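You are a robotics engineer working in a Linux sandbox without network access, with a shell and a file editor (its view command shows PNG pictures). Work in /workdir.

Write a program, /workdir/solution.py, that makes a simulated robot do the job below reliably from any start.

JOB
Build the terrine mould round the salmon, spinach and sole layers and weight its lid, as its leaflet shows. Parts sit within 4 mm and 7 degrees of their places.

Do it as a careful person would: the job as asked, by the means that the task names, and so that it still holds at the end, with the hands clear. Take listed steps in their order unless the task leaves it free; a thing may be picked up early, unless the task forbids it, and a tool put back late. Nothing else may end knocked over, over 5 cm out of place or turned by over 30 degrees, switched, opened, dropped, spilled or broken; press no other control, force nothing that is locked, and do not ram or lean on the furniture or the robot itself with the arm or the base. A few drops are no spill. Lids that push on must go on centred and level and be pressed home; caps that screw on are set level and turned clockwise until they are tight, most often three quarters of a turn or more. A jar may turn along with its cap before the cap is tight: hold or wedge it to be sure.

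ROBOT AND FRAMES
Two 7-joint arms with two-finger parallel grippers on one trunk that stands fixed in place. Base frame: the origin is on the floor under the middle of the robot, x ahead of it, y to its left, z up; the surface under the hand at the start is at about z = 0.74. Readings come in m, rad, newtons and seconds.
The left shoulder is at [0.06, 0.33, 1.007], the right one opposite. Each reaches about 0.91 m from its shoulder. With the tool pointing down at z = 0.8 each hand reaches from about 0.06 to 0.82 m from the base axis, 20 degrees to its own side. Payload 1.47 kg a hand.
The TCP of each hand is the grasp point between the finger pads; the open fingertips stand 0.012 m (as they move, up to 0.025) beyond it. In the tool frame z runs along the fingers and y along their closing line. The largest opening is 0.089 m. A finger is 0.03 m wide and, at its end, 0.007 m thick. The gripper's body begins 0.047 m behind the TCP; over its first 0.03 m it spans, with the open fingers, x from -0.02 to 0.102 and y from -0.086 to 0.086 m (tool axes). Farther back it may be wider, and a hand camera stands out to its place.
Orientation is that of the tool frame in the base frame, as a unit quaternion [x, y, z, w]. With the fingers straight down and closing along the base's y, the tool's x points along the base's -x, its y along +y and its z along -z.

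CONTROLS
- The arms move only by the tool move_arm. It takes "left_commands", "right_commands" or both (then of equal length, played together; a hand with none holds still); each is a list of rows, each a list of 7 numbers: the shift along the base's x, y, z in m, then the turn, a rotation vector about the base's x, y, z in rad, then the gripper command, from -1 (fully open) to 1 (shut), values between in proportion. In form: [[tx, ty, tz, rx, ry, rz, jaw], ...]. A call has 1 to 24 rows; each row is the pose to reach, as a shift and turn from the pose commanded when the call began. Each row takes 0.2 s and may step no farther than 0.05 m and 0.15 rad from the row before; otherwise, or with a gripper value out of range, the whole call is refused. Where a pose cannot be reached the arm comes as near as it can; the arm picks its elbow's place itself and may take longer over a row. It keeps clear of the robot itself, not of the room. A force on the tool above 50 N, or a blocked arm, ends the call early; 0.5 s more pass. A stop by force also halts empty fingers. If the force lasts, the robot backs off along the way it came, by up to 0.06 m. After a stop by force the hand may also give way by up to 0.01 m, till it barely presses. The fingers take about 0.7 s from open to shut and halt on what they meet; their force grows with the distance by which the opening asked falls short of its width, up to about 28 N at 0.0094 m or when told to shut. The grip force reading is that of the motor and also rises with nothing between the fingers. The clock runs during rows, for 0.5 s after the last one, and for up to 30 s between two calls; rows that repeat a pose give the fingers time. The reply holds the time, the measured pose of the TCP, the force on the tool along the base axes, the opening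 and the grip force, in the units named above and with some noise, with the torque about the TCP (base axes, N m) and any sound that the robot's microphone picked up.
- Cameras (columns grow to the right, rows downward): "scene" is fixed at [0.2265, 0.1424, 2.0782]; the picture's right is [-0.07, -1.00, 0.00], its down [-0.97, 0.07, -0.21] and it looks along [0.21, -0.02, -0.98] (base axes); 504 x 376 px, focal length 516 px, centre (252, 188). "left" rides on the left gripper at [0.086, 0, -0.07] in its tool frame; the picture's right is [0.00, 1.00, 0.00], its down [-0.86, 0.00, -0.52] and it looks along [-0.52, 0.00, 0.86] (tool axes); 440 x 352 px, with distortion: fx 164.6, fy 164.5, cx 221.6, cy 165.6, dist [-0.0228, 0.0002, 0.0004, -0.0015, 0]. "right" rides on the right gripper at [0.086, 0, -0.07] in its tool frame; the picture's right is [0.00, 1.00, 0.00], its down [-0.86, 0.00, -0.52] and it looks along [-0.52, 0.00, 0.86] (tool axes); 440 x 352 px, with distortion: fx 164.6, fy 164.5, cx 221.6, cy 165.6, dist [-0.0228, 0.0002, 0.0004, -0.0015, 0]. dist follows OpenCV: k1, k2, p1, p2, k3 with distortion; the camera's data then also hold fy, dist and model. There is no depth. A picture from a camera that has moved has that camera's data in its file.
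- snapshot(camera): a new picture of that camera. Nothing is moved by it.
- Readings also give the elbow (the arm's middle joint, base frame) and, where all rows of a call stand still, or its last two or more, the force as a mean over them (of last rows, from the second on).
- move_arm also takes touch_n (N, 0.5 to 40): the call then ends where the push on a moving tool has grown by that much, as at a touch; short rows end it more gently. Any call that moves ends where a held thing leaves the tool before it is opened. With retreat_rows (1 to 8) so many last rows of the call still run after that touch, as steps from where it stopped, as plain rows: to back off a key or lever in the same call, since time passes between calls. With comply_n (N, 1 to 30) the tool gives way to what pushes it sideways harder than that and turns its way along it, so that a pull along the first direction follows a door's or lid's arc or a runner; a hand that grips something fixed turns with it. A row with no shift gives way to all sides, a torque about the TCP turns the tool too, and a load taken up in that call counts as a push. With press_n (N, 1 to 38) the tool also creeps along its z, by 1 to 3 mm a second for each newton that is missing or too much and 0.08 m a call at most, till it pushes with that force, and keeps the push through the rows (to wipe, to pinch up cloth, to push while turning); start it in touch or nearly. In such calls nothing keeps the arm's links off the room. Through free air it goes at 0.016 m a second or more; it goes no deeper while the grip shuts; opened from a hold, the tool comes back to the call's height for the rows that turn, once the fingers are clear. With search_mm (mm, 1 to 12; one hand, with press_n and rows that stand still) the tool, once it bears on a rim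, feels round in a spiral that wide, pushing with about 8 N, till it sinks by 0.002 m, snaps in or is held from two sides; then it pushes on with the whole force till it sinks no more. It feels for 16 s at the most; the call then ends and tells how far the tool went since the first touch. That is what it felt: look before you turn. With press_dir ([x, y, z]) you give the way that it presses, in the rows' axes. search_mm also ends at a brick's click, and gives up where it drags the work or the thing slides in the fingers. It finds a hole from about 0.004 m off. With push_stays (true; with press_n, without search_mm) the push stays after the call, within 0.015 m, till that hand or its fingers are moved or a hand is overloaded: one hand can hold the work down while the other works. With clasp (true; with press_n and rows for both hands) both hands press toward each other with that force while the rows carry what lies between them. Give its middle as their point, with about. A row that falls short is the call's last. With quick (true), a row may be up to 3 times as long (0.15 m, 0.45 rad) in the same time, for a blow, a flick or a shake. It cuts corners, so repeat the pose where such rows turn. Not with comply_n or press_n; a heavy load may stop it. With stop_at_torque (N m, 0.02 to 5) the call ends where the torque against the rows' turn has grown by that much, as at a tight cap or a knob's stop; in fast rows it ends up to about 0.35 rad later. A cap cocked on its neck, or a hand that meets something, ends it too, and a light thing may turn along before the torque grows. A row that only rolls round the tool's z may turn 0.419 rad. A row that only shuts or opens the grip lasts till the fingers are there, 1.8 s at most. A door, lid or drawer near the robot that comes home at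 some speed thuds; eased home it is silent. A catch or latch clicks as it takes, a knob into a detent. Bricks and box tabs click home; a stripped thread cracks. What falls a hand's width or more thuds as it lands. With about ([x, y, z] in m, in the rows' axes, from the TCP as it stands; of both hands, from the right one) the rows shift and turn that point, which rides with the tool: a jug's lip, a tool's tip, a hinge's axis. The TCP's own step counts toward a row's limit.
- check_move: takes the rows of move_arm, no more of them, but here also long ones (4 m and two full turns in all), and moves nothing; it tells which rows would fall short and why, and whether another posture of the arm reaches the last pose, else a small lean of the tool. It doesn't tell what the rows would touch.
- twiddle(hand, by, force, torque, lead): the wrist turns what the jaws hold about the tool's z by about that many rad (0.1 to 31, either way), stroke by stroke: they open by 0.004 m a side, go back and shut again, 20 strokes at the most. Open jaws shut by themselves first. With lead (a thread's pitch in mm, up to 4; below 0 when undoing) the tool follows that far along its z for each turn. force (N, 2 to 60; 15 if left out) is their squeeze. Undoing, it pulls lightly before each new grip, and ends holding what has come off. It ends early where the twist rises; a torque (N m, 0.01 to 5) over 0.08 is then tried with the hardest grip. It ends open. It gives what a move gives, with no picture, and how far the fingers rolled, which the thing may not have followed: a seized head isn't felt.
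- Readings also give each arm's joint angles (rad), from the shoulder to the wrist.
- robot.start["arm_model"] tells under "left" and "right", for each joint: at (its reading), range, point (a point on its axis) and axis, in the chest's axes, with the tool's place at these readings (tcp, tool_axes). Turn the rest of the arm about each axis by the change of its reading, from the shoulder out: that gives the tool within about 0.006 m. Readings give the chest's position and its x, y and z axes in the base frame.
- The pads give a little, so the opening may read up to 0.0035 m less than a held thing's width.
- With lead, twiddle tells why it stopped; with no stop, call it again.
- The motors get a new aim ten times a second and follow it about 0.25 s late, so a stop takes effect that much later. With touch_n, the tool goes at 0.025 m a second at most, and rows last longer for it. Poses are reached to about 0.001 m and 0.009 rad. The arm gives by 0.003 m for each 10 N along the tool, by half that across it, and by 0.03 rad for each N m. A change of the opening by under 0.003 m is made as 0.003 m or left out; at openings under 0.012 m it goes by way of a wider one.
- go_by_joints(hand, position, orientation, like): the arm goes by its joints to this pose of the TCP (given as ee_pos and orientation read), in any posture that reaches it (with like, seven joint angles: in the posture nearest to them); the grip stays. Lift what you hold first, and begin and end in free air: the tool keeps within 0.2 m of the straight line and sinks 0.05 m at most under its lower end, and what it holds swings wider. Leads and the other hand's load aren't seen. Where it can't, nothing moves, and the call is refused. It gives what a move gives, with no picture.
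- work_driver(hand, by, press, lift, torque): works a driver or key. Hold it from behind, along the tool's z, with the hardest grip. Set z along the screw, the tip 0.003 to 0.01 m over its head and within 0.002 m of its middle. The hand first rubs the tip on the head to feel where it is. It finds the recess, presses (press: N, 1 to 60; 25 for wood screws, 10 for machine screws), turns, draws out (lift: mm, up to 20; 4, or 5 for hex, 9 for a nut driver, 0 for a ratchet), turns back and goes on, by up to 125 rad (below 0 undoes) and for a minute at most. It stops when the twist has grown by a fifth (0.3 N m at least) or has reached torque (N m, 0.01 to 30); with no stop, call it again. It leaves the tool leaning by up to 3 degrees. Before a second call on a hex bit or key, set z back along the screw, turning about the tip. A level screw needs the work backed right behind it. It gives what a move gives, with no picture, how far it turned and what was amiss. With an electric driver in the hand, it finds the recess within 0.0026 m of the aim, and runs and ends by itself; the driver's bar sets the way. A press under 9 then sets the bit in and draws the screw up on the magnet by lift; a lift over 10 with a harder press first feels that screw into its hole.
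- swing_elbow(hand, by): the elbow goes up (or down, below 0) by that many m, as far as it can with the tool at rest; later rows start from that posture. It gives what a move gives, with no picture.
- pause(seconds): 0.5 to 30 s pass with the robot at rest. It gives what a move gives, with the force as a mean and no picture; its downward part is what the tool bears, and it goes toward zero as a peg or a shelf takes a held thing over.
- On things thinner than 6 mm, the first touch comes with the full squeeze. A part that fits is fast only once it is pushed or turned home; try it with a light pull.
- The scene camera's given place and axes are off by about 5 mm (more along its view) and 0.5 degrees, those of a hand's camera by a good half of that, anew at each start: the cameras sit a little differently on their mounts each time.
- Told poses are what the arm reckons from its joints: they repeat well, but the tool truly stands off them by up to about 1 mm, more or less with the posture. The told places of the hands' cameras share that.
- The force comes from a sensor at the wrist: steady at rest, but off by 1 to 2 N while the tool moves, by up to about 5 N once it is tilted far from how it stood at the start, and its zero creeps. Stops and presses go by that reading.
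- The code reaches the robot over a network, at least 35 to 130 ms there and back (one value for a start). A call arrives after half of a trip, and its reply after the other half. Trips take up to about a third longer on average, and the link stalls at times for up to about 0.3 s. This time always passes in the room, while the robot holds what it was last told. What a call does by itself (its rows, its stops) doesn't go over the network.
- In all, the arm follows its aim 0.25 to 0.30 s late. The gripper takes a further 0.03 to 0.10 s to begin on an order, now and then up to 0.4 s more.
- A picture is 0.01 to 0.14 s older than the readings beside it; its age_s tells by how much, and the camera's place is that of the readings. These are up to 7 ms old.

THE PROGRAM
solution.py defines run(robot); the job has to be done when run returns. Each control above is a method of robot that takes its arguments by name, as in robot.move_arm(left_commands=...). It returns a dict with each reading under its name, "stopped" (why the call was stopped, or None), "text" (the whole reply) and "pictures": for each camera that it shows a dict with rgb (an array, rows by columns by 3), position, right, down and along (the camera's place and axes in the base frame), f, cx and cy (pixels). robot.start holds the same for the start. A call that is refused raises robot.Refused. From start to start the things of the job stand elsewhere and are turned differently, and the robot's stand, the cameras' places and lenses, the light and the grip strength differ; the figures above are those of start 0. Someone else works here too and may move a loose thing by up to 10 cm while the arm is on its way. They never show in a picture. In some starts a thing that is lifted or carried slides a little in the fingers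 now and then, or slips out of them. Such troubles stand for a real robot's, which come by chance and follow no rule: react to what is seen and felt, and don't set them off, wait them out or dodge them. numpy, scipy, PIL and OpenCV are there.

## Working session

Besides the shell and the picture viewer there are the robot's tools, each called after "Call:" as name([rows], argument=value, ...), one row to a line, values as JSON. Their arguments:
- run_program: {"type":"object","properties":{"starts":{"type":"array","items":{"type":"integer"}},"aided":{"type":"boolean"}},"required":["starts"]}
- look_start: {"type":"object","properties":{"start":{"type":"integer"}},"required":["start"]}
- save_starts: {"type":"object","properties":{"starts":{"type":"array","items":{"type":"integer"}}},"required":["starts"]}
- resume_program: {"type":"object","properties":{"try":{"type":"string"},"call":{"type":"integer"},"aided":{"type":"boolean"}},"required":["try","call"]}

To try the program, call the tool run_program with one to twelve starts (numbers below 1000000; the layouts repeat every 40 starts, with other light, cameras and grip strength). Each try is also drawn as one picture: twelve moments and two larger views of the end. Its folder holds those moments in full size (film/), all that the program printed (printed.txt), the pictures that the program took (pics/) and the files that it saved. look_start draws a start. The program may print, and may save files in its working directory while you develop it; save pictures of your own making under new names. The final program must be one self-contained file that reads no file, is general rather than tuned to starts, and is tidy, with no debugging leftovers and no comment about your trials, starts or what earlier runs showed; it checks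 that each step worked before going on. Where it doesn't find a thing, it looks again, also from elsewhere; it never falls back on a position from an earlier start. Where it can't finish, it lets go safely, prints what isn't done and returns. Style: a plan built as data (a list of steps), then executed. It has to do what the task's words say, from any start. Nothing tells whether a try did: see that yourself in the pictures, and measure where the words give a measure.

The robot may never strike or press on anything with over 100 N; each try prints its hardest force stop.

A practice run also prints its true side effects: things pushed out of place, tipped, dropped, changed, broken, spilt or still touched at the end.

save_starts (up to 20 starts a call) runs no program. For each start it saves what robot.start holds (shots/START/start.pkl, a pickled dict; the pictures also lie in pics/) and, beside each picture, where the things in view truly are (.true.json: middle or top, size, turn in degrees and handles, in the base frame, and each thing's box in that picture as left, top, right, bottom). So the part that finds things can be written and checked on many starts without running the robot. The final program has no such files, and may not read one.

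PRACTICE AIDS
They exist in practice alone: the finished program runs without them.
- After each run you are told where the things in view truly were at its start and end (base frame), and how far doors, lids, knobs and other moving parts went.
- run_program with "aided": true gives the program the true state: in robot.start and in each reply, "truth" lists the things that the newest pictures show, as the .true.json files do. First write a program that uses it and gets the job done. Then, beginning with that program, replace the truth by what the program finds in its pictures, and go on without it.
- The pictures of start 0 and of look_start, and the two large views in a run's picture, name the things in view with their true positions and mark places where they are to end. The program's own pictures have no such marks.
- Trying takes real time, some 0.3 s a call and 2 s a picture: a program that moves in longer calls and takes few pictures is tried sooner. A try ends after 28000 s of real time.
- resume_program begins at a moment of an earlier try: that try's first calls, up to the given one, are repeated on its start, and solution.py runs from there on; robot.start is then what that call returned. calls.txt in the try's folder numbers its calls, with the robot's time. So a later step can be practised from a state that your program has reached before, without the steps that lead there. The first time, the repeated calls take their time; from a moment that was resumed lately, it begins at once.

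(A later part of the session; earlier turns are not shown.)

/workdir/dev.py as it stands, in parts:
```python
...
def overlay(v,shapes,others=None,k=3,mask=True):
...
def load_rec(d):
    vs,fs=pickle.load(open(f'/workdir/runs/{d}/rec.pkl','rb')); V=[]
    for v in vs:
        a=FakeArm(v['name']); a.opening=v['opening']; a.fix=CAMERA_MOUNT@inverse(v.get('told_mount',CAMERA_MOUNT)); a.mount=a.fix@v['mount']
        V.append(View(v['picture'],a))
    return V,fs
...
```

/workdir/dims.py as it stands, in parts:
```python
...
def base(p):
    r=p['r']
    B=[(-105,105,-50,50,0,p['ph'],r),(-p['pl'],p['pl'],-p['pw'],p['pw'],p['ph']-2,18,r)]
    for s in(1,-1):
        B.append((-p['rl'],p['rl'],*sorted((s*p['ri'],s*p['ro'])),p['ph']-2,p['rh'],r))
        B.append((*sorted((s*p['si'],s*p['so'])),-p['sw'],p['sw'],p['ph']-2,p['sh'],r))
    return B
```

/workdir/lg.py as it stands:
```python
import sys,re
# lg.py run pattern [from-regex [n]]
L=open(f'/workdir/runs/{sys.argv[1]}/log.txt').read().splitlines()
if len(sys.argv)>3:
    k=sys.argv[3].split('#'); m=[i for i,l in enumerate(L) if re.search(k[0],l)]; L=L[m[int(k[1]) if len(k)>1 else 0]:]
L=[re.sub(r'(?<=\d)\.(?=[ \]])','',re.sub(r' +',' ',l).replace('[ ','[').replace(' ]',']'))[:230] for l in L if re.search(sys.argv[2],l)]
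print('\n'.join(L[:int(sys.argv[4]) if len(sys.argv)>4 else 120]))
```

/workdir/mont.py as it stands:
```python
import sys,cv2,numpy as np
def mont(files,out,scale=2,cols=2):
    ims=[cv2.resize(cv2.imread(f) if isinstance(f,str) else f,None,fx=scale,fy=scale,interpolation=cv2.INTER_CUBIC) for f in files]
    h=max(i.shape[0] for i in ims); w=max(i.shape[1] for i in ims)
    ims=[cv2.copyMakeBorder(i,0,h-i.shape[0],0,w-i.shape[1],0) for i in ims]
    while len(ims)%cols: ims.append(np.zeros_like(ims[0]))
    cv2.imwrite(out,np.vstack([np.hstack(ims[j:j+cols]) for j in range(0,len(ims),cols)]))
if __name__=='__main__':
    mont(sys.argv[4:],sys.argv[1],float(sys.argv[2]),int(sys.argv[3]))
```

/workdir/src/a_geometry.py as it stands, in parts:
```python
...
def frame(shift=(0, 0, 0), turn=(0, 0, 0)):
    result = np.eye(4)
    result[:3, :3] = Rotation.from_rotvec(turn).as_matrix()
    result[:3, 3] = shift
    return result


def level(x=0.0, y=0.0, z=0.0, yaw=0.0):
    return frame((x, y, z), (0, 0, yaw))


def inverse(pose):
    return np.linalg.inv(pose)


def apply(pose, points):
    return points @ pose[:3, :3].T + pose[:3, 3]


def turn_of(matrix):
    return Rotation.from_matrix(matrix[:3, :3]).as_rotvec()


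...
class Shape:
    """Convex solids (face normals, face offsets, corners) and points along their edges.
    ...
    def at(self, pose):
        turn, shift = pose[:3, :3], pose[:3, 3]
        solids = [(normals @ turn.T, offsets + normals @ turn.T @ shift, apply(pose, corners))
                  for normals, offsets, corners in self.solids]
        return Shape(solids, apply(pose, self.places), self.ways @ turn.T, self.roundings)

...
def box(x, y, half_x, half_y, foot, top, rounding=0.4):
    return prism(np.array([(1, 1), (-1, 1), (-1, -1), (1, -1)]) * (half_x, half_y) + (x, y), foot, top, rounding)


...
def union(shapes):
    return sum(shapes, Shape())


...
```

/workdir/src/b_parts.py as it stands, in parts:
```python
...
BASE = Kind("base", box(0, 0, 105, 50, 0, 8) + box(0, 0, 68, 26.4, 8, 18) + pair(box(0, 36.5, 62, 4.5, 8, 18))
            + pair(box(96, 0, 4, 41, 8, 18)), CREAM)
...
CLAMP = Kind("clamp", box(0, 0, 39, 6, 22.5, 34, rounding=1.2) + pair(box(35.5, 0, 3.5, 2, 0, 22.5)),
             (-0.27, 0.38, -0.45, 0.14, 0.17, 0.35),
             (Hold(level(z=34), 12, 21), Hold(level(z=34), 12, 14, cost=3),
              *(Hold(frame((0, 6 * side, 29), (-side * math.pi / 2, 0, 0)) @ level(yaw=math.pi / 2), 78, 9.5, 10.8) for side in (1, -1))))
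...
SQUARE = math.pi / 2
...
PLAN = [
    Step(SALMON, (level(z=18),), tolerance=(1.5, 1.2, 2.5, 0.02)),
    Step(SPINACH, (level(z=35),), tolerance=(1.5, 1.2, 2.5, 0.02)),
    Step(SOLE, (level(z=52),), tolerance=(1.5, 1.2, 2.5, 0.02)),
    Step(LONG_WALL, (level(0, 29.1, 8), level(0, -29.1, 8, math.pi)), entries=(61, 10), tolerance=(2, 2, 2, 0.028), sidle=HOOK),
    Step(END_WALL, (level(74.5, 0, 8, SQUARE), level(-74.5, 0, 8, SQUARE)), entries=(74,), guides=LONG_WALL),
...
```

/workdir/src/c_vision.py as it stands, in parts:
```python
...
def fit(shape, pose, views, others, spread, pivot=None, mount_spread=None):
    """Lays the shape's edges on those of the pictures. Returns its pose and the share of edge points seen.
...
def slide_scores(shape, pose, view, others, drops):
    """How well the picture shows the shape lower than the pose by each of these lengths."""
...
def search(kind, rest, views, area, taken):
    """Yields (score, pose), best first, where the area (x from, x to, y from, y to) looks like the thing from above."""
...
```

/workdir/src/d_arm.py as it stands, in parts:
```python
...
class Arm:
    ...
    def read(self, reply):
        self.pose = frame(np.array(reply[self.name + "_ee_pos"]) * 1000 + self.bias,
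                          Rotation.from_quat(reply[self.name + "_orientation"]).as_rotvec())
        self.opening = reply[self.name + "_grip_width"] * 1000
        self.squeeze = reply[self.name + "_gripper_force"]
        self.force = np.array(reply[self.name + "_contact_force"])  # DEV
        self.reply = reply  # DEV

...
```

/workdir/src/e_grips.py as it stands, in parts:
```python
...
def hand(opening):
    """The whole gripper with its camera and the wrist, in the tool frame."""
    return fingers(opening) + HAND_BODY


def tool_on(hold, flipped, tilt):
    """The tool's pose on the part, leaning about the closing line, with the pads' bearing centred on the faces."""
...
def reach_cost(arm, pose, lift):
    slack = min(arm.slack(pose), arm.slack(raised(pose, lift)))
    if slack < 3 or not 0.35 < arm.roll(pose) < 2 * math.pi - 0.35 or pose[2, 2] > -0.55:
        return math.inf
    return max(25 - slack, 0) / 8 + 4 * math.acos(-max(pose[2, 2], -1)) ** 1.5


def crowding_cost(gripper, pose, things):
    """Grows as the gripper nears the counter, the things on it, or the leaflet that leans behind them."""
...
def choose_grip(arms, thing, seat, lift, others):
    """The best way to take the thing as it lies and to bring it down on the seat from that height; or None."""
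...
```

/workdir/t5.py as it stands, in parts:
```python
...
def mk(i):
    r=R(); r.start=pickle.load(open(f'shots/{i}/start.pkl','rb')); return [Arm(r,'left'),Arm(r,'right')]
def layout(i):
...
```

```bash
cd /workdir && cat > q7.py <<'E'
from dev import *
V,F=load_rec('016_start14')
L=open('runs/016_start14/log.txt').read().split('CHOOSE clamp')
import re
ims=[]
for part in (1,2):
    ids=[int(x) for x in re.findall(r'look (\d+)',L[part])]
    for i in ids[2:5]: ims.append(cv2.resize(np.clip(V[i].image[:290,:,::-1],0,255).astype(np.uint8),None,fx=1.4,fy=1.4))
cv2.imwrite('v/a.png',np.vstack([np.hstack(ims[:3]),np.hstack(ims[3:])]))
E
python3 q7.py; python3 lg.py 016_start7 '^( move|CHOOSE|TROUB|load|slip|locate| cand)' 'CHOOSE end wall#0' 50 | cut -c1-150 | tail -32; cat t5.py | head -40
```

```text
CHOOSE end wall [572.5 70.8 748] [-74.5 0 8] right cost 1.0 tilt 0 depth 23
slip [0.5 -0.6 -0] [0 0.2 1.6] w 3.9/18.8
TROUBLE the right arm was stopped: stopped in row 5 (right hand): the held thing left the tool; the commanded pose is now the measured one
locate end wall [657.7 -43.5 747.8] 169 0.12
CHOOSE end wall [657.7 -43.5 747.8] [74.5 0 8] right cost 22.2 tilt 0 depth 11
TROUBLE the end wall is not where it was
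locate end wall [657.4 -45.8 747.6] 168 0.15
CHOOSE end wall [657.4 -45.8 747.6] [74.5 0 8] right cost 22.3 tilt -0 depth 11
TROUBLE the end wall is not where it was
locate end wall [316.9 -422.7 747.9] 177 0.16
CHOOSE end wall [316.9 -422.7 747.9] [-74.5 0 8] right cost 1.0 tilt -1 depth 23
TROUBLE the end wall is not where it was
locate end wall [437.1 -486.2 747.9] -1 0.05
locate end wall [879.3 85.9 747.8] 97 0.14
CHOOSE end wall [571.5 160.8 748] [74.5 0 8] left cost 1.3 tilt -5 depth 23
slip [-0 0 -0] [-0.6 3.4 -0.8] w 3.9/18.8
load end wall 1.5 0.30/0.20
load end wall 0.0 0.32/0.32
from dev import *
import tab
class R: pass
def mk(i):
    r=R(); r.start=pickle.load(open(f'shots/{i}/start.pkl','rb')); return [Arm(r,'left'),Arm(r,'right')]
def layout(i):
    T=load7(i)[2] if i in L7 else tab.things(i)
    out=[]
    for t in T:
        if t['name'] in KN:
            p=true_pose(t)
            if t['tilt']>50: p=level(*p[:2,3],746,np.radians(-152+90))@frame(turn=(math.pi/2,0,0))@level(z=-17)
            if t['tilt']==6: p=raised(p,4)
            out.append(Thing(KN[t['name']],p))
    return out
if __name__=='__main__':
  for i in map(int,sys.argv[1:]):
    arms=mk(i); things=layout(i); base=[t for t in things if t.kind is BASE][0]; t0=time.time(); line=f'{i:2d} '
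    for st in PLAN:
        ts=[t for t in things if t.kind is st.kind]
        if len(ts)<len(st.places): line+='? |'; continue
        res=[]
        for perm in itertools.permutations(st.places):
            gs=[choose_grip(arms,t,base.pose@p,max(st.entries,default=0)+14,[o for o in things if o is not t]) for t,p in zip(ts,perm)]
            res.append((sum(g.cost if g else 99 for g in gs),gs,perm))
        _,gs,perm=min(res,key=lambda r:r[0])
        for t,g,p in zip(ts,gs,perm):
            if g:
                tp=t.pose@g.tool; line+=f"{g.arm.name[0]}{np.degrees(np.arcsin(tp[2,0])):.0f}"+(f"o{g.hold.face[0,3]:.0f}" if g.hold.face[0,3] else '')+(f"({g.cost:.0f})" if g.cost>5 else '')+' '
            else: line+='NONE '
            t.pose=base.pose@p
        line+='|'
    print(line.replace('-0 ','0 '),round(time.time()-t0),flush=True)
```

View /workdir/v/a.png

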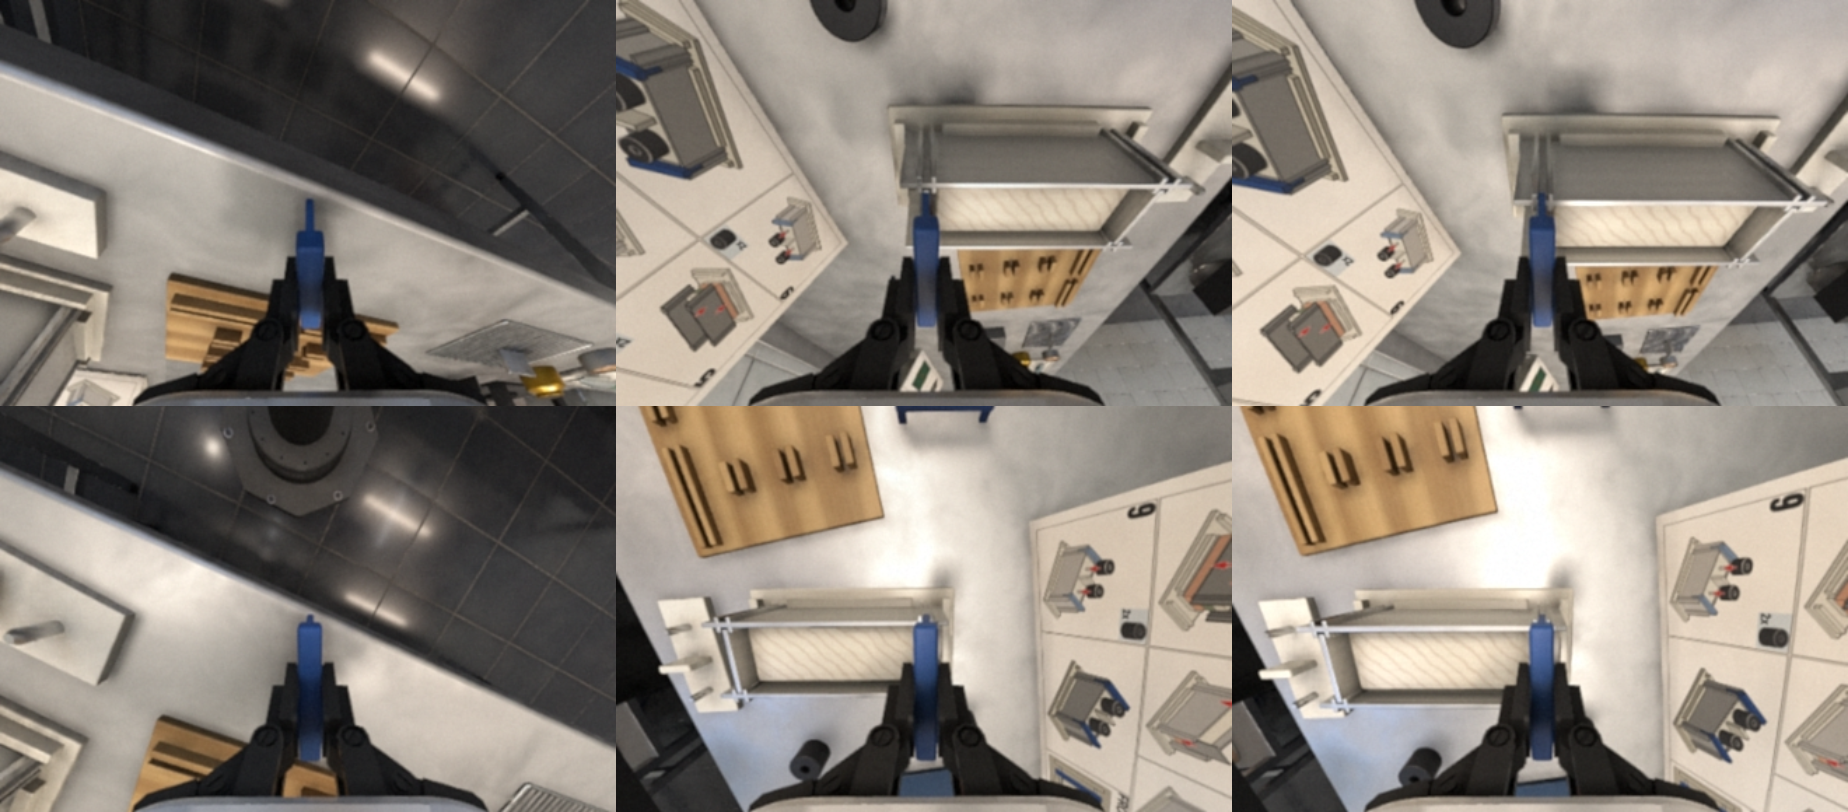

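```bash
cd /workdir && cat > ev.py <<'E'
import glob,re,sys
for f in sorted(sum((glob.glob(f'runs/{p}*/log.txt') for p in sys.argv[1:]),[])):
    L=open(f).read().splitlines(); cur=''; since=[]; seen=False
    for l in L:
        l=re.sub(r' +',' ',l).replace('[ ','[').strip()
        if l.startswith('CHOOSE'): cur=l; since=[]; seen=False
        if l.startswith('slip'): since=[]; t0=tl
        if l.startswith('move'):
            tl=float(re.search(r' t ([\d.]+)',l).group(1)); since.append(l)
        if 'TROUBLE' in l and ('left the tool' in l or 'not in the fingers' in l):
            m=since[-1]
            g=[float(x) for x in re.search(r'\[(.*?)\]',m).group(1).split()]; e=[float(x) for x in re.search(r'err \[(.*?)\]',m).group(1).split()]
            print(f[5:-8],'OUT',' '.join(cur.split()[1:3]),'move#',len(since),'dt %.1f'%(tl-t0),'at',[round(a+b) for a,b in zip(g,e)],'from',re.search(r'\[(.*?)\]',cur).group(1),re.search(r'tilt \S+',cur).group(0),re.search(r'row \d+',l).group(0) if 'row' in l else '')
        if l.startswith('load') and not seen:
            v=float(l.split()[-2]); sc=float(l.split()[-1].split('/')[0])
            if v>2.2 or v<-2.7: print(f[5:-8],'SLIDE',l,re.search(r'tilt \S+',cur).group(0)); seen=True
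E
python3 ev.py 01; python3 lg.py 016_start14 '.' 'CHOOSE clamp' 34 | tail -14 | cut -c1-140
```

```text
 move r 5 [436.7 192.7 887.8] err [0.4 -0.1 -0.4] [-1 1 0] F [0.4 0.3 0.4] w 12.0/23.0 t 440.5 
 move r 20 [550.7 97.8 887.8] err [-0.1 -0.3 0.6] [0 -4 -2] F [0.1 0.2 0.5] w 12.0/22.6 t 445.3 
 move r 20 [676.3 14 887.9] err [0.5 -0.6 -0.7] [6 3 -3] F [0.3 0 -0.2] w 12.0/23.3 t 449.9 
 move r 6 [706.2 -8.4 887.9] err [-0.1 -0.1 -0.3] [1 -2 -3] F [0.2 0.2 0.1] w 12.0/23.2 t 451.7 
 off [0.3 -0.1 -0.5] [1 -2 -3]
 look 68 fit# 85
load clamp 0.0 0.39/0.27
mould [633.4 7.9 740.4] [0.1 0.1 0.2] [2.7 1 -5.7] 0.78
guide [0 0.5 -0.5 5.4] 0.79
guide [0.2 1.2 -0.2 17.5] 0.73
 move r 6 [706.1 -9 869.4] err [0.4 -0.6 3] [1 -2 5] F [0.7 0.1 0.7] w 12.0/23.2 t 454.2 stopped in row 6 (right hand): TOUCH; the 
 off [0.1 -0.9 -0.2] [1 -2 3]
 look 69 fit# 88
load clamp 0.0 0.38/0.18Traceback (most recent call last):
  File "/workdir/ev.py", line 15, in <module>
    v=float(l.split()[-2]); sc=float(l.split()[-1].split('/')[0])
ValueError: could not convert string to float: '0.1]'
```

View /workdir/runs/016_start7/film.png

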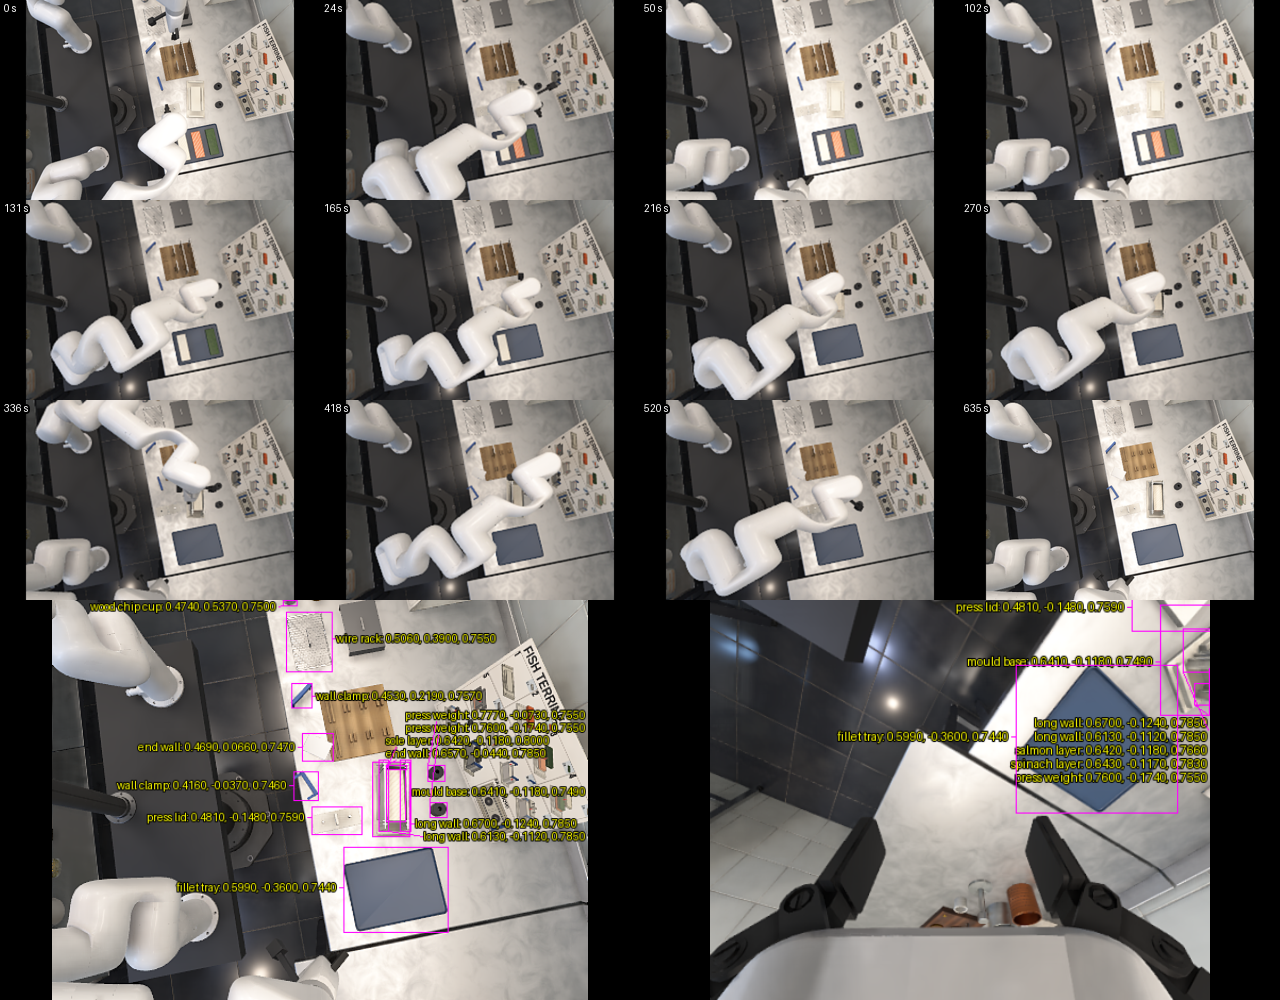

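```bash
cd /workdir && sed -i "s/if l.startswith('load') and not seen:/if l.startswith('load') and not seen and '[' not in l:/" ev.py && python3 ev.py 013 014 015 016; grep -n -i -E "sound|thud|heard" runs/016_start7/log.txt | head; grep -n "left the tool" -B4 -A3 runs/016_start7/log.txt | cut -c1-220 | head -12
```

```text
015_start2 SLIDE load spinach layer 7.5 0.75/0.41 tilt -0
015_start2 OUT long wall move# 2 dt 3.0 at [656, 100, 929] from 656.4 105.4 748.  tilt 15 row 5
015_start2 SLIDE load end wall 3.5 0.50/0.14 tilt 0
015_start2 OUT lid [513.2 move# 2 dt 2.7 at [511, -125, 900] from 513.2 -124. 740.1 tilt 15 row 5
015_start3 SLIDE load spinach layer 3.0 0.66/0.52 tilt -0
015_start3 SLIDE load long wall 3.0 0.54/0.48 tilt 0
015_start3 OUT end wall move# 3 dt 5.2 at [511, 207, 923] from 472.5 270.8 748.  tilt 0 row 8
015_start3 SLIDE load end wall 12.0 0.25/0.10 tilt 0
015_start6 OUT long wall move# 1 dt 1.4 at [519, 215, 850] from 520. 214.2 748.  tilt 0 row 4
015_start9 SLIDE load salmon layer 6.0 0.64/0.39 tilt -0
015_start9 SLIDE load end wall 2.5 0.50/0.24 tilt 0
015_start9 SLIDE load weight 2.5 0.61/0.40 tilt -5
016_start10 SLIDE load weight -3.0 0.50/0.35 tilt -0
016_start11 SLIDE load salmon layer 4.5 0.64/0.32 tilt -0
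016_start14 SLIDE load salmon layer 4.5 0.63/0.57 tilt -0
016_start3 OUT salmon layer move# 2 dt 2.7 at [483, -156, 821] from 482.5 -155.5 744.4 tilt -0 row 3
016_start3 SLIDE load sole layer 5.5 0.60/0.36 tilt -0
016_start3 SLIDE load clamp 8.5 0.44/0.38 tilt 0
016_start4 SLIDE load clamp 2.5 0.47/0.26 tilt 0
016_start4 SLIDE load weight 3.0 0.76/0.20 tilt -10
016_start6 OUT lid [428.7 move# 2 dt 2.9 at [429, -83, 897] from 428.7 -83.7 740.1 tilt 0 row 5
016_start6 OUT weight [664.7 move# 2 dt 2.9 at [666, 242, 880] from 664.7 241.8 739.8 tilt 0 row 5
016_start7 SLIDE load sole layer 2.5 0.68/0.42 tilt 0
016_start7 OUT end wall move# 2 dt 3.6 at [572, 71, 922] from 572.5 70.8 748.  tilt 0 row 5
359:  move r 5 [572.3  71.1 921.9] err [-0.1 -0.2  0.2] [ 0  0 -2] F [ 0.  -0.2  0.2] w 0.0/16.8 t 357.8 stopped in row 5 (right hand): the held thing left the tool; the commanded pose is now the heard: thud
361:  move r 2 [572.2  70.9 922.1] err [ 0.   0.  -0.1] [-1 -1  0] F [ 0.   0.  -0.1] w 16.0/0.1 t 359.0  heard: thud
355-  off [0.6 0.5 0. ] [ 0  0 -2]
356-  look 53 fit# 60
357-slip [ 0.5 -0.6 -0. ] [0.  0.2 1.6] w 3.9/18.8
358-  move r 4 [572.3  71.1 843.5] err [-0.2 -0.6  1. ] [-1 -1 -2] F [ 0.   0.2 -0.4] w 3.9/18.6 t 355.8 
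359:  move r 5 [572.3  71.1 921.9] err [-0.1 -0.2  0.2] [ 0  0 -2] F [ 0.  -0.2  0.2] w 0.0/16.8 t 357.8 stopped in row 5 (right hand): the held thing left the tool; the commanded pose is now the heard: thud
360:TROUBLE the right arm was stopped: stopped in row 5 (right hand): the held thing left the tool; the commanded pose is now the measured one
361-  move r 2 [572.2  70.9 922.1] err [ 0.   0.  -0.1] [-1 -1  0] F [ 0.   0.  -0.1] w 16.0/0.1 t 359.0  heard: thud
362-  move r 5 [572.2  70.9 947.1] err [-0.1 -0.1  0.5] [0 0 0] F [0.1 0.2 0.2] w 16.0/0.0 t 360.6 
363-  move r 3 [572.2  70.9 982.1] err [ 0.   0.1 -0.1] [0 0 0] F [ 0.2 -0.2  0.3] w 16.0/0.0 t 361.9 
```

```bash
cd /workdir && grep -h "^sight" runs/016_*/log.txt | awk '{k=$2; s=$NF; a[k]=a[k]" "s} END{for(k in a) print k, a[k]}' | python3 -c "
import sys
for l in sys.stdin:
    p=l.split(); v=sorted(map(float,p[1:])); print(p[0],len(v),v[:8],v[len(v)//2])"; grep -h "^mould" runs/016_*/log.txt | awk '{print $NF}' | sort -n | head -12 | tr '\n' ' '; echo;  grep -h "^INSPECT" runs/016_*/log.txt | sed 's/ layer//; s/ wall//' | awk '{a[$2]=a[$2]" "$3} END{for(k in a) print k, a[k]}' | python3 -c "
import sys
for l in sys.stdin:
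    p=l.split(); v=sorted(map(float,p[1:])); print(p[0],len(v),v[:5],v[len(v)//2])"; python3 t5.py 8; cat > q8.py <<'E'
from t5 import *
arms=mk(8); things=layout(8); base=[t for t in things if t.kind is BASE][0]
for st in PLAN[:5]:
    for t,p in zip([t for t in things if t.kind is st.kind],st.places): t.pose=base.pose@p
cl=[t for t in things if t.kind is CLAMP]
for t in cl:
  for p in PLAN[5].places:
    g=choose_grip(arms,t,base.pose@p,36,[o for o in things if o is not t]); print(t.pose[:3,3],p[0,3],g and (g.arm.name,g.cost,np.degrees(np.arcsin((t.pose@g.tool)[2,0]))))
t=[t for t in cl if t.pose[0,3]>700][0]
for arm in arms:
  for fl in (0,1):
    for tilt in range(-55,56,10):
        tool=tool_on(CLAMP.holds[0],fl,np.radians(tilt)); P=t.pose@tool
        if reach_cost(arm,P,50)<99: print(arm.name,fl,tilt,round(reach_cost(arm,P,50),1),[(o.kind.name,round(c,1)) for o in things if o is not t for c in [crowding_cost(hand(32),P,[o])] if c>0])
E
python3 q8.py
```

```text
end 51 [0.38, 0.39, 0.49, 0.52, 0.55, 0.56, 0.57, 0.58] 0.7
weight 46 [0.43, 0.53, 0.56, 0.56, 0.58, 0.59, 0.59, 0.62] 0.83
lid 22 [0.53, 0.6, 0.61, 0.65, 0.66, 0.67, 0.71, 0.72] 0.76
spinach 24 [0.54, 0.57, 0.58, 0.58, 0.59, 0.62, 0.63, 0.64] 0.73
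long 48 [0.67, 0.69, 0.69, 0.71, 0.71, 0.71, 0.72, 0.72] 0.78
salmon 26 [0.88, 0.89, 0.89, 0.91, 0.92, 0.92, 0.93, 0.94] 0.99
clamp 44 [0.84, 0.85, 0.85, 0.86, 0.88, 0.89, 0.9, 0.9] 0.95
sole 26 [0.77, 0.88, 0.96, 0.97, 0.97, 0.97, 0.98, 0.98] 1.0
0.47 0.48 0.48 0.48 0.49 0.5 0.5 0.5 0.51 0.51 0.51 0.51 
end 23 [0.74, 0.76, 0.78, 0.79, 0.8] 0.9
weight 21 [0.53, 0.58, 0.61, 0.61, 0.62] 0.72
lid 10 [0.73, 0.76, 0.77, 0.77, 0.78] 0.81
spinach 12 [0.66, 0.67, 0.71, 0.74, 0.75] 0.79
long 36 [0.57, 0.6, 0.61, 0.66, 0.66] 0.7
salmon 12 [0.76, 0.81, 0.82, 0.83, 0.84] 0.86
clamp 21 [0.73, 0.78, 0.79, 0.8, 0.8] 0.85
sole 13 [0.61, 0.62, 0.63, 0.64, 0.65] 0.66
 8 r0 |r-5 |r0 |l0 l0 |l0 l-5 |r0 NONE |l0 |r20 r0 | 13
[459. 143. 740.] 74.5 ('right', np.float64(0.33078408161372863), np.float64(0.0))
[459. 143. 740.] -74.5 ('right', np.float64(0.33078408161372863), np.float64(0.0))
[741.  81. 740.] 74.5 None
[741.  81. 740.] -74.5 None
right 0 25 2.9 [('end wall', np.float64(1.1)), ('long wall', inf)]
right 0 35 1.9 [('end wall', inf), ('long wall', inf), ('sole layer', np.float64(0.9))]
right 0 45 2.8 [('end wall', inf), ('long wall', inf), ('spinach layer', np.float64(1.0)), ('sole layer', inf)]
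right 0 55 3.8 [('base', np.float64(0.9)), ('long wall', np.float64(0.9)), ('end wall', inf), ('clamp', np.float64(0.9)), ('long wall', inf), ('end wall', np.float64(0.9)), ('salmon layer', np.float64(2.1)), ('spinach layer', np.float64(3.8)), ('sole layer', inf), ('lid', np.float64(0.9)), ('weight', np.float64(0.6)), ('weight', np.float64(0.9)), ('rack', np.float64(0.9)), ('tray', np.float64(0.9))]
right 1 -55 3.8 [('base', inf), ('long wall', inf), ('end wall', inf), ('clamp', inf), ('long wall', inf), ('end wall', inf), ('salmon layer', inf), ('spinach layer', inf), ('sole layer', inf), ('lid', inf), ('weight', inf), ('weight', inf), ('rack', inf), ('tray', inf)]
right 1 -45 2.8 [('base', inf), ('long wall', np.float64(4.5)), ('end wall', inf), ('clamp', np.float64(3.3)), ('long wall', inf), ('end wall', np.float64(3.3)), ('salmon layer', inf), ('spinach layer', inf), ('sole layer', inf), ('lid', np.float64(3.3)), ('weight', inf), ('weight', np.float64(3.3)), ('rack', np.float64(3.3)), ('tray', np.float64(3.3))]
right 1 -35 1.9 [('base', np.float64(3.0)), ('long wall', np.float64(1.2)), ('end wall', inf), ('clamp', np.float64(0.1)), ('long wall', inf), ('end wall', np.float64(0.1)), ('salmon layer', inf), ('spinach layer', inf), ('sole layer', inf), ('lid', np.float64(0.1)), ('weight', np.float64(3.0)), ('weight', np.float64(0.1)), ('rack', np.float64(0.1)), ('tray', np.float64(0.1))]
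right 1 -25 2.9 [('long wall', np.float64(0.3)), ('end wall', inf), ('long wall', inf), ('salmon layer', np.float64(2.5)), ('spinach layer', inf), ('sole layer', inf)]
```

```bash
cd /workdir && python3 lg.py 016_start7 'candidate|^locate' 'TROUBLE' 40; grep -h "^locate" runs/016_*/log.txt | sed 's/ layer//; s/ wall//' | awk '{a[$2]=a[$2]" "$NF} END{for(k in a) print k, a[k]}' | python3 -c "
import sys
for l in sys.stdin:
    p=l.split(); v=sorted(map(float,p[1:])); print(p[0],len(v),v[:6],v[len(v)//2])"; cat > q9.py <<'E'
from dev import *
import re
V,F=load_rec('016_start7')
L=open('runs/016_start7/log.txt').read().split('TROUBLE')[1]
ids=[int(x) for x in re.findall(r'look (\d+)',L)]; print(ids)
ims=[cv2.resize(np.clip(V[i].image[:290,:,::-1],0,255).astype(np.uint8),None,fx=1.4,fy=1.4,interpolation=cv2.INTER_CUBIC) for i in ids[:6]]
cv2.imwrite('v/a.png',np.vstack([np.hstack(ims[:3]),np.hstack(ims[3:])]))
E
python3 q9.py
```

```text
 candidate end wall [657.7 -43.5 747.8] 0.27 0.43
 candidate end wall [545.5 193.1 748] 0.21 0.19
 candidate end wall [500.6 161.4 748] 0.21 0.29
 candidate end wall [545.2 194.9 740] 0.19 0.31
 candidate end wall [463.2 174.5 740.1] 0.17 0.19
 candidate end wall [439.8 45.5 740] 0.17 0.09
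locate end wall [657.7 -43.5 747.8] 169 0.12
 candidate end wall [657.4 -45.8 747.6] 0.23 0.62
 candidate end wall [526.1 -88.6 748.2] 0.21 0.23
 candidate end wall [760.3 -123.3 748.1] 0.2 0.11
 candidate end wall [760.8 -123.9 740] 0.19 0.14
 candidate end wall [584.5 -135.4 740.5] 0.18 0.28
 candidate end wall [578.3 17.4 740.4] 0.17 0.51
locate end wall [657.4 -45.8 747.6] 168 0.15
 candidate end wall [316.9 -422.7 747.9] 0.32 0.51
 candidate end wall [303.2 -96.2 748.1] 0.31 0.18
 candidate end wall [879 86.4 748.1] 0.31 0.44
 candidate end wall [316.8 -428.3 739.9] 0.32 0.43
 candidate end wall [292.1 289.4 740] 0.27 0.31
 candidate end wall [285.7 154.8 740] 0.27 0.35
locate end wall [316.9 -422.7 747.9] 177 0.16
 candidate end wall [437.1 -486.2 747.9] 0.19 0.28
 candidate end wall [445.5 -547.7 748.1] 0.18 0.08
 candidate end wall [326.5 -548.4 748] 0.17 0.09
 candidate end wall [452.8 -285.7 740] 0.17 0.14
 candidate end wall [445 -553.1 740.1] 0.17 0.12
 candidate end wall [440.1 -488.1 740.2] 0.17 0.22
locate end wall [437.1 -486.2 747.9] -1 0.05
 candidate end wall [879.3 85.9 747.8] 0.3 0.49
 candidate end wall [302.1 -96.3 748.1] 0.29 0.17
 candidate end wall [317.5 -419.7 748] 0.28 0.34
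 candidate end wall [317.7 -426.2 740.1] 0.28 0.26
 candidate end wall [308.3 -91.8 740.1] 0.27 0.33
 candidate end wall [286 154.2 740] 0.27 0.31
locate end wall [879.3 85.9 747.8] 97 0.14
end 5 [0.05, 0.12, 0.14, 0.15, 0.16] 0.14
weight 26 [0.33, 0.34, 0.34, 0.36, 0.36, 0.38] 0.41
base 12 [0.2, 0.21, 0.22, 0.22, 0.24, 0.24] 0.25
lid 13 [0.17, 0.18, 0.19, 0.2, 0.2, 0.22] 0.23
spinach 12 [0.23, 0.25, 0.27, 0.29, 0.3, 0.3] 0.32
salmon 13 [0.27, 0.28, 0.28, 0.3, 0.31, 0.32] 0.33
clamp 25 [0.23, 0.24, 0.25, 0.26, 0.26, 0.26] 0.3
rack 12 [0.24, 0.24, 0.25, 0.26, 0.26, 0.27] 0.27
sole 12 [0.27, 0.35, 0.38, 0.38, 0.41, 0.42] 0.44
tray 12 [0.37, 0.38, 0.38, 0.38, 0.39, 0.39] 0.39
[54, 55, 56, 57, 58, 59, 60]
```

View /workdir/v/a.png

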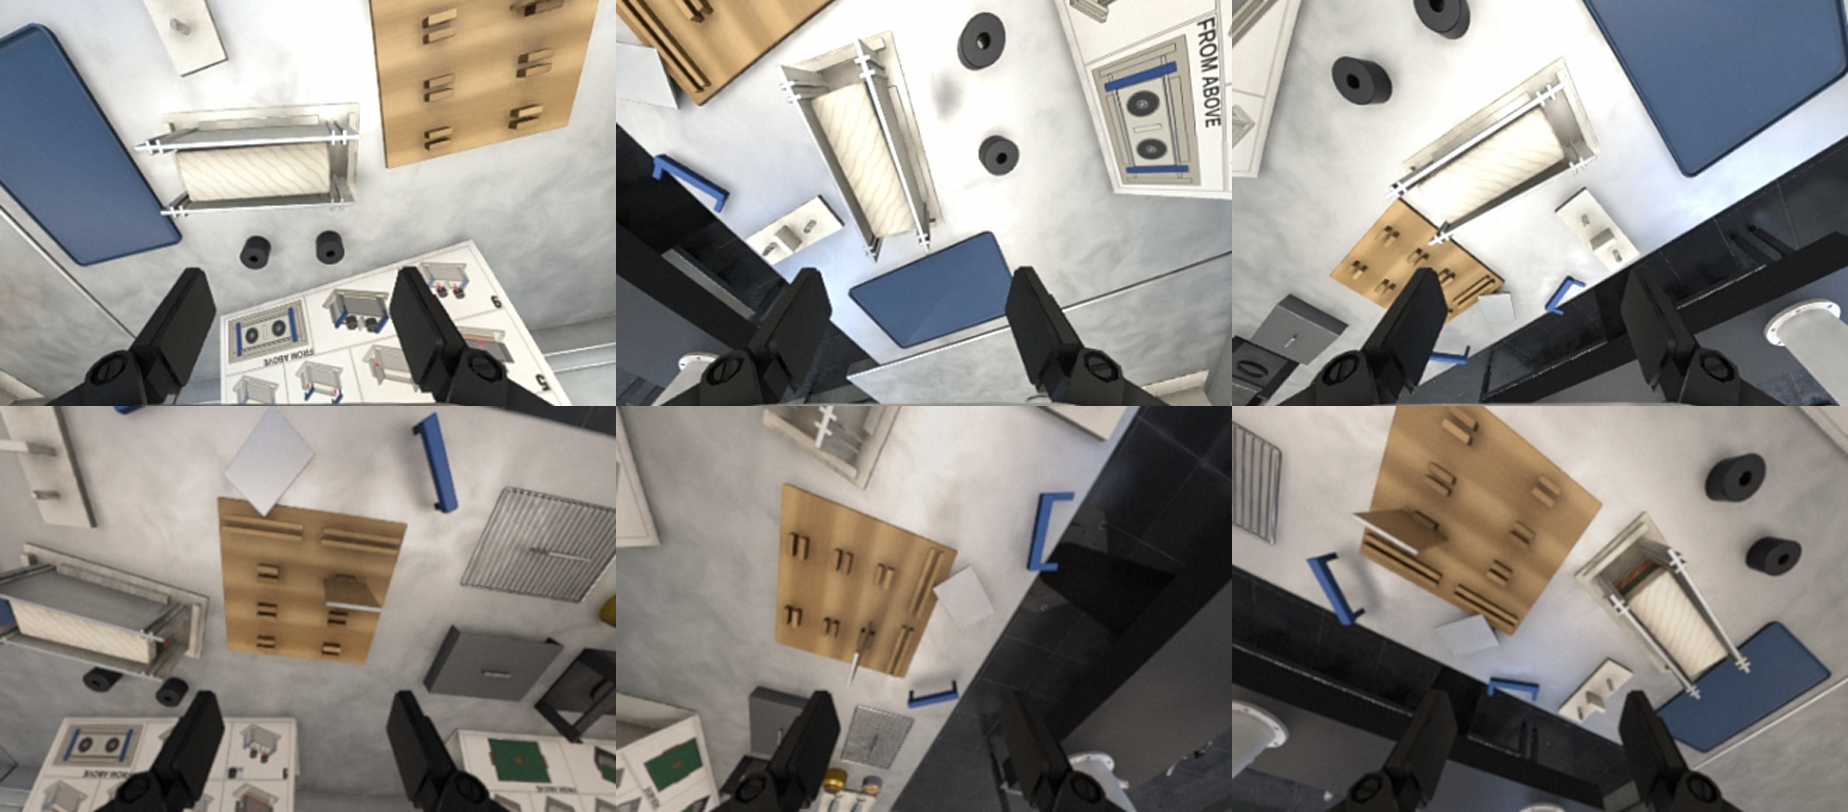

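```bash
cd /workdir && cat > q10.py <<'E'
from dev import *
V,F=load_rec('016_start7')
vs=[V[i] for i in (57,58,59)]
P=level(596,115,740,-SQUARE)
P,s=fit(box(0,0,100,95,0,8),P,vs,Shape(),(3,3,.3,.002,.002,.02)); print(P[:3,3],s)
best=[]
for hx in (10,11,12,13):
  for top in (18,20,22):
    for t in (2,2.5,3,3.5):
        sh=union(box(x,y+d*(2.8+t),hx,t,8,top) for x in (-45,45) for y in (24,72) for d in (-1,1))
        sc=np.mean([slide_scores(sh,P,v,Shape(),[0])[0] for v in vs]); best.append((round(sc,3),hx,top,t))
print(sorted(best)[::-1][:5])
_,hx,top,t=max(best)
sh=box(0,0,100,95,0,8)+union(box(x,y+d*(2.8+t),h,t,8,top) for x in (-45,45) for y,h in ((24,hx),(72,hx),(-24,hx),(-72,42)) for d in (-1,1))
ims=[overlay(v,[sh.at(P)],k=5,mask=False) for v in vs[:2]]
cv2.imwrite('v/a.png',np.hstack([ims[0][300:1000,700:1500],ims[1][250:950,500:1300]]))
E
python3 q10.py
```

```text
[596.42 116.61 739.41] 0.8955337947508785
[(np.float64(0.616), 12, 20, 3.5), (np.float64(0.608), 12, 22, 3.5), (np.float64(0.6), 12, 20, 3), (np.float64(0.594), 11, 22, 3.5), (np.float64(0.594), 11, 20, 3.5)]
```

View /workdir/v/a.png

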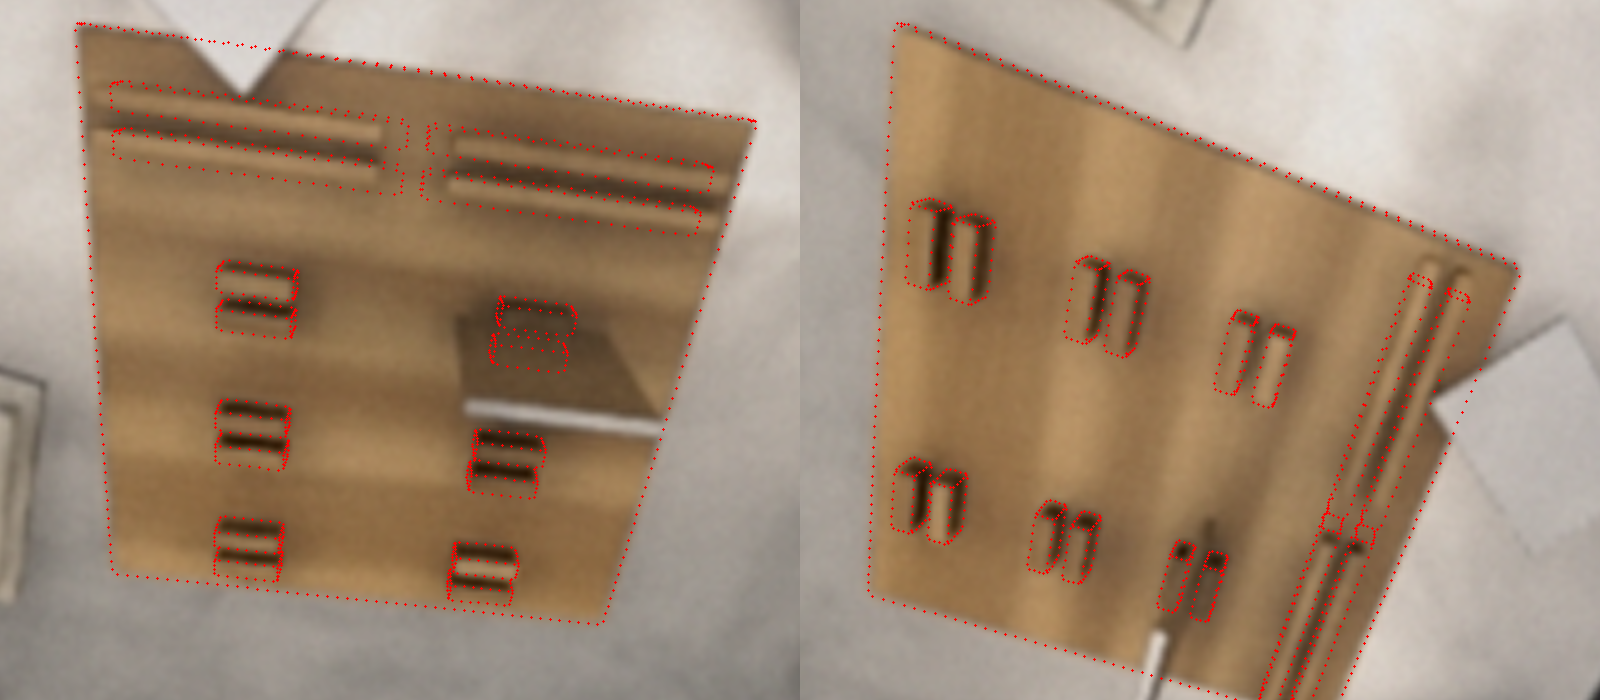

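```bash
cd /workdir && cat > ik.py <<'E'
from dev import *
from scipy.optimize import least_squares
st=pickle.load(open('shots/0/start.pkl','rb')); M=st['arm_model']; chest=np.array(st['chest position'])*1e3
def fk(h,q,pts=False):
    m=M[h]; T=np.eye(4); P=[]
    for j,a in zip(m['joints'],q):
        p=np.array(j['point'])*1e3; P.append(apply(T,p)+chest)
        T=T@frame(p)@frame(turn=np.array(j['axis'])*(a-j['at']))@frame(-p)
    E=np.eye(4);E[:3,:3]=np.array(m['tool_axes']).T;E[:3,3]=np.array(m['tcp'])*1e3
    R=frame(chest)@T@E
    return (R,np.array(P)) if pts else R
def ik(h,G,q0):
    lo,hi=np.array([j['range'] for j in M[h]['joints']]).T
    def r(q):
        T=fk(h,q); return np.r_[T[:3,3]-G[:3,3],300*turn_of(T@inverse(G)),.5*(q-q0)]
    s=least_squares(r,np.clip(q0,lo+.01,hi-.01),bounds=(lo,hi)); return s.x,np.linalg.norm(s.fun[:6])
if __name__=='__main__':
    print(M['left'].keys()); print([j['range'] for j in M['left']['joints']],[j['range'] for j in M['right']['joints']])
    print(fk('left',st['left_joint angles']))
    for h,s in (('left',1),('right',-1)):
        for k in range(4):
            G=level(430,0,980)@frame(turn=(s*SQUARE,0,0))@level(yaw=k*SQUARE)
            for q5 in (1.4,-1.4):
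              for q7 in (-2,0,2):
                q,e=ik(h,G,np.array([0.2,-0.2,0,2,q5,1.2,q7]))
                if e<1: print(h,k,'cam',G[:3,0].round(),q,'elbow',fk(h,q,1)[1][3].round())
E
python3 ik.py
```

```text
dict_keys(['at', 'range', 'point', 'axis', 'slides', 'tcp', 'tool_axes'])Traceback (most recent call last):
  File "/workdir/ik.py", line 18, in <module>
    print(M['left'].keys()); print([j['range'] for j in M['left']['joints']],[j['range'] for j in M['right']['joints']])
                                                        ~~~~~~~~~^^^^^^^^^^
KeyError: 'joints'
```

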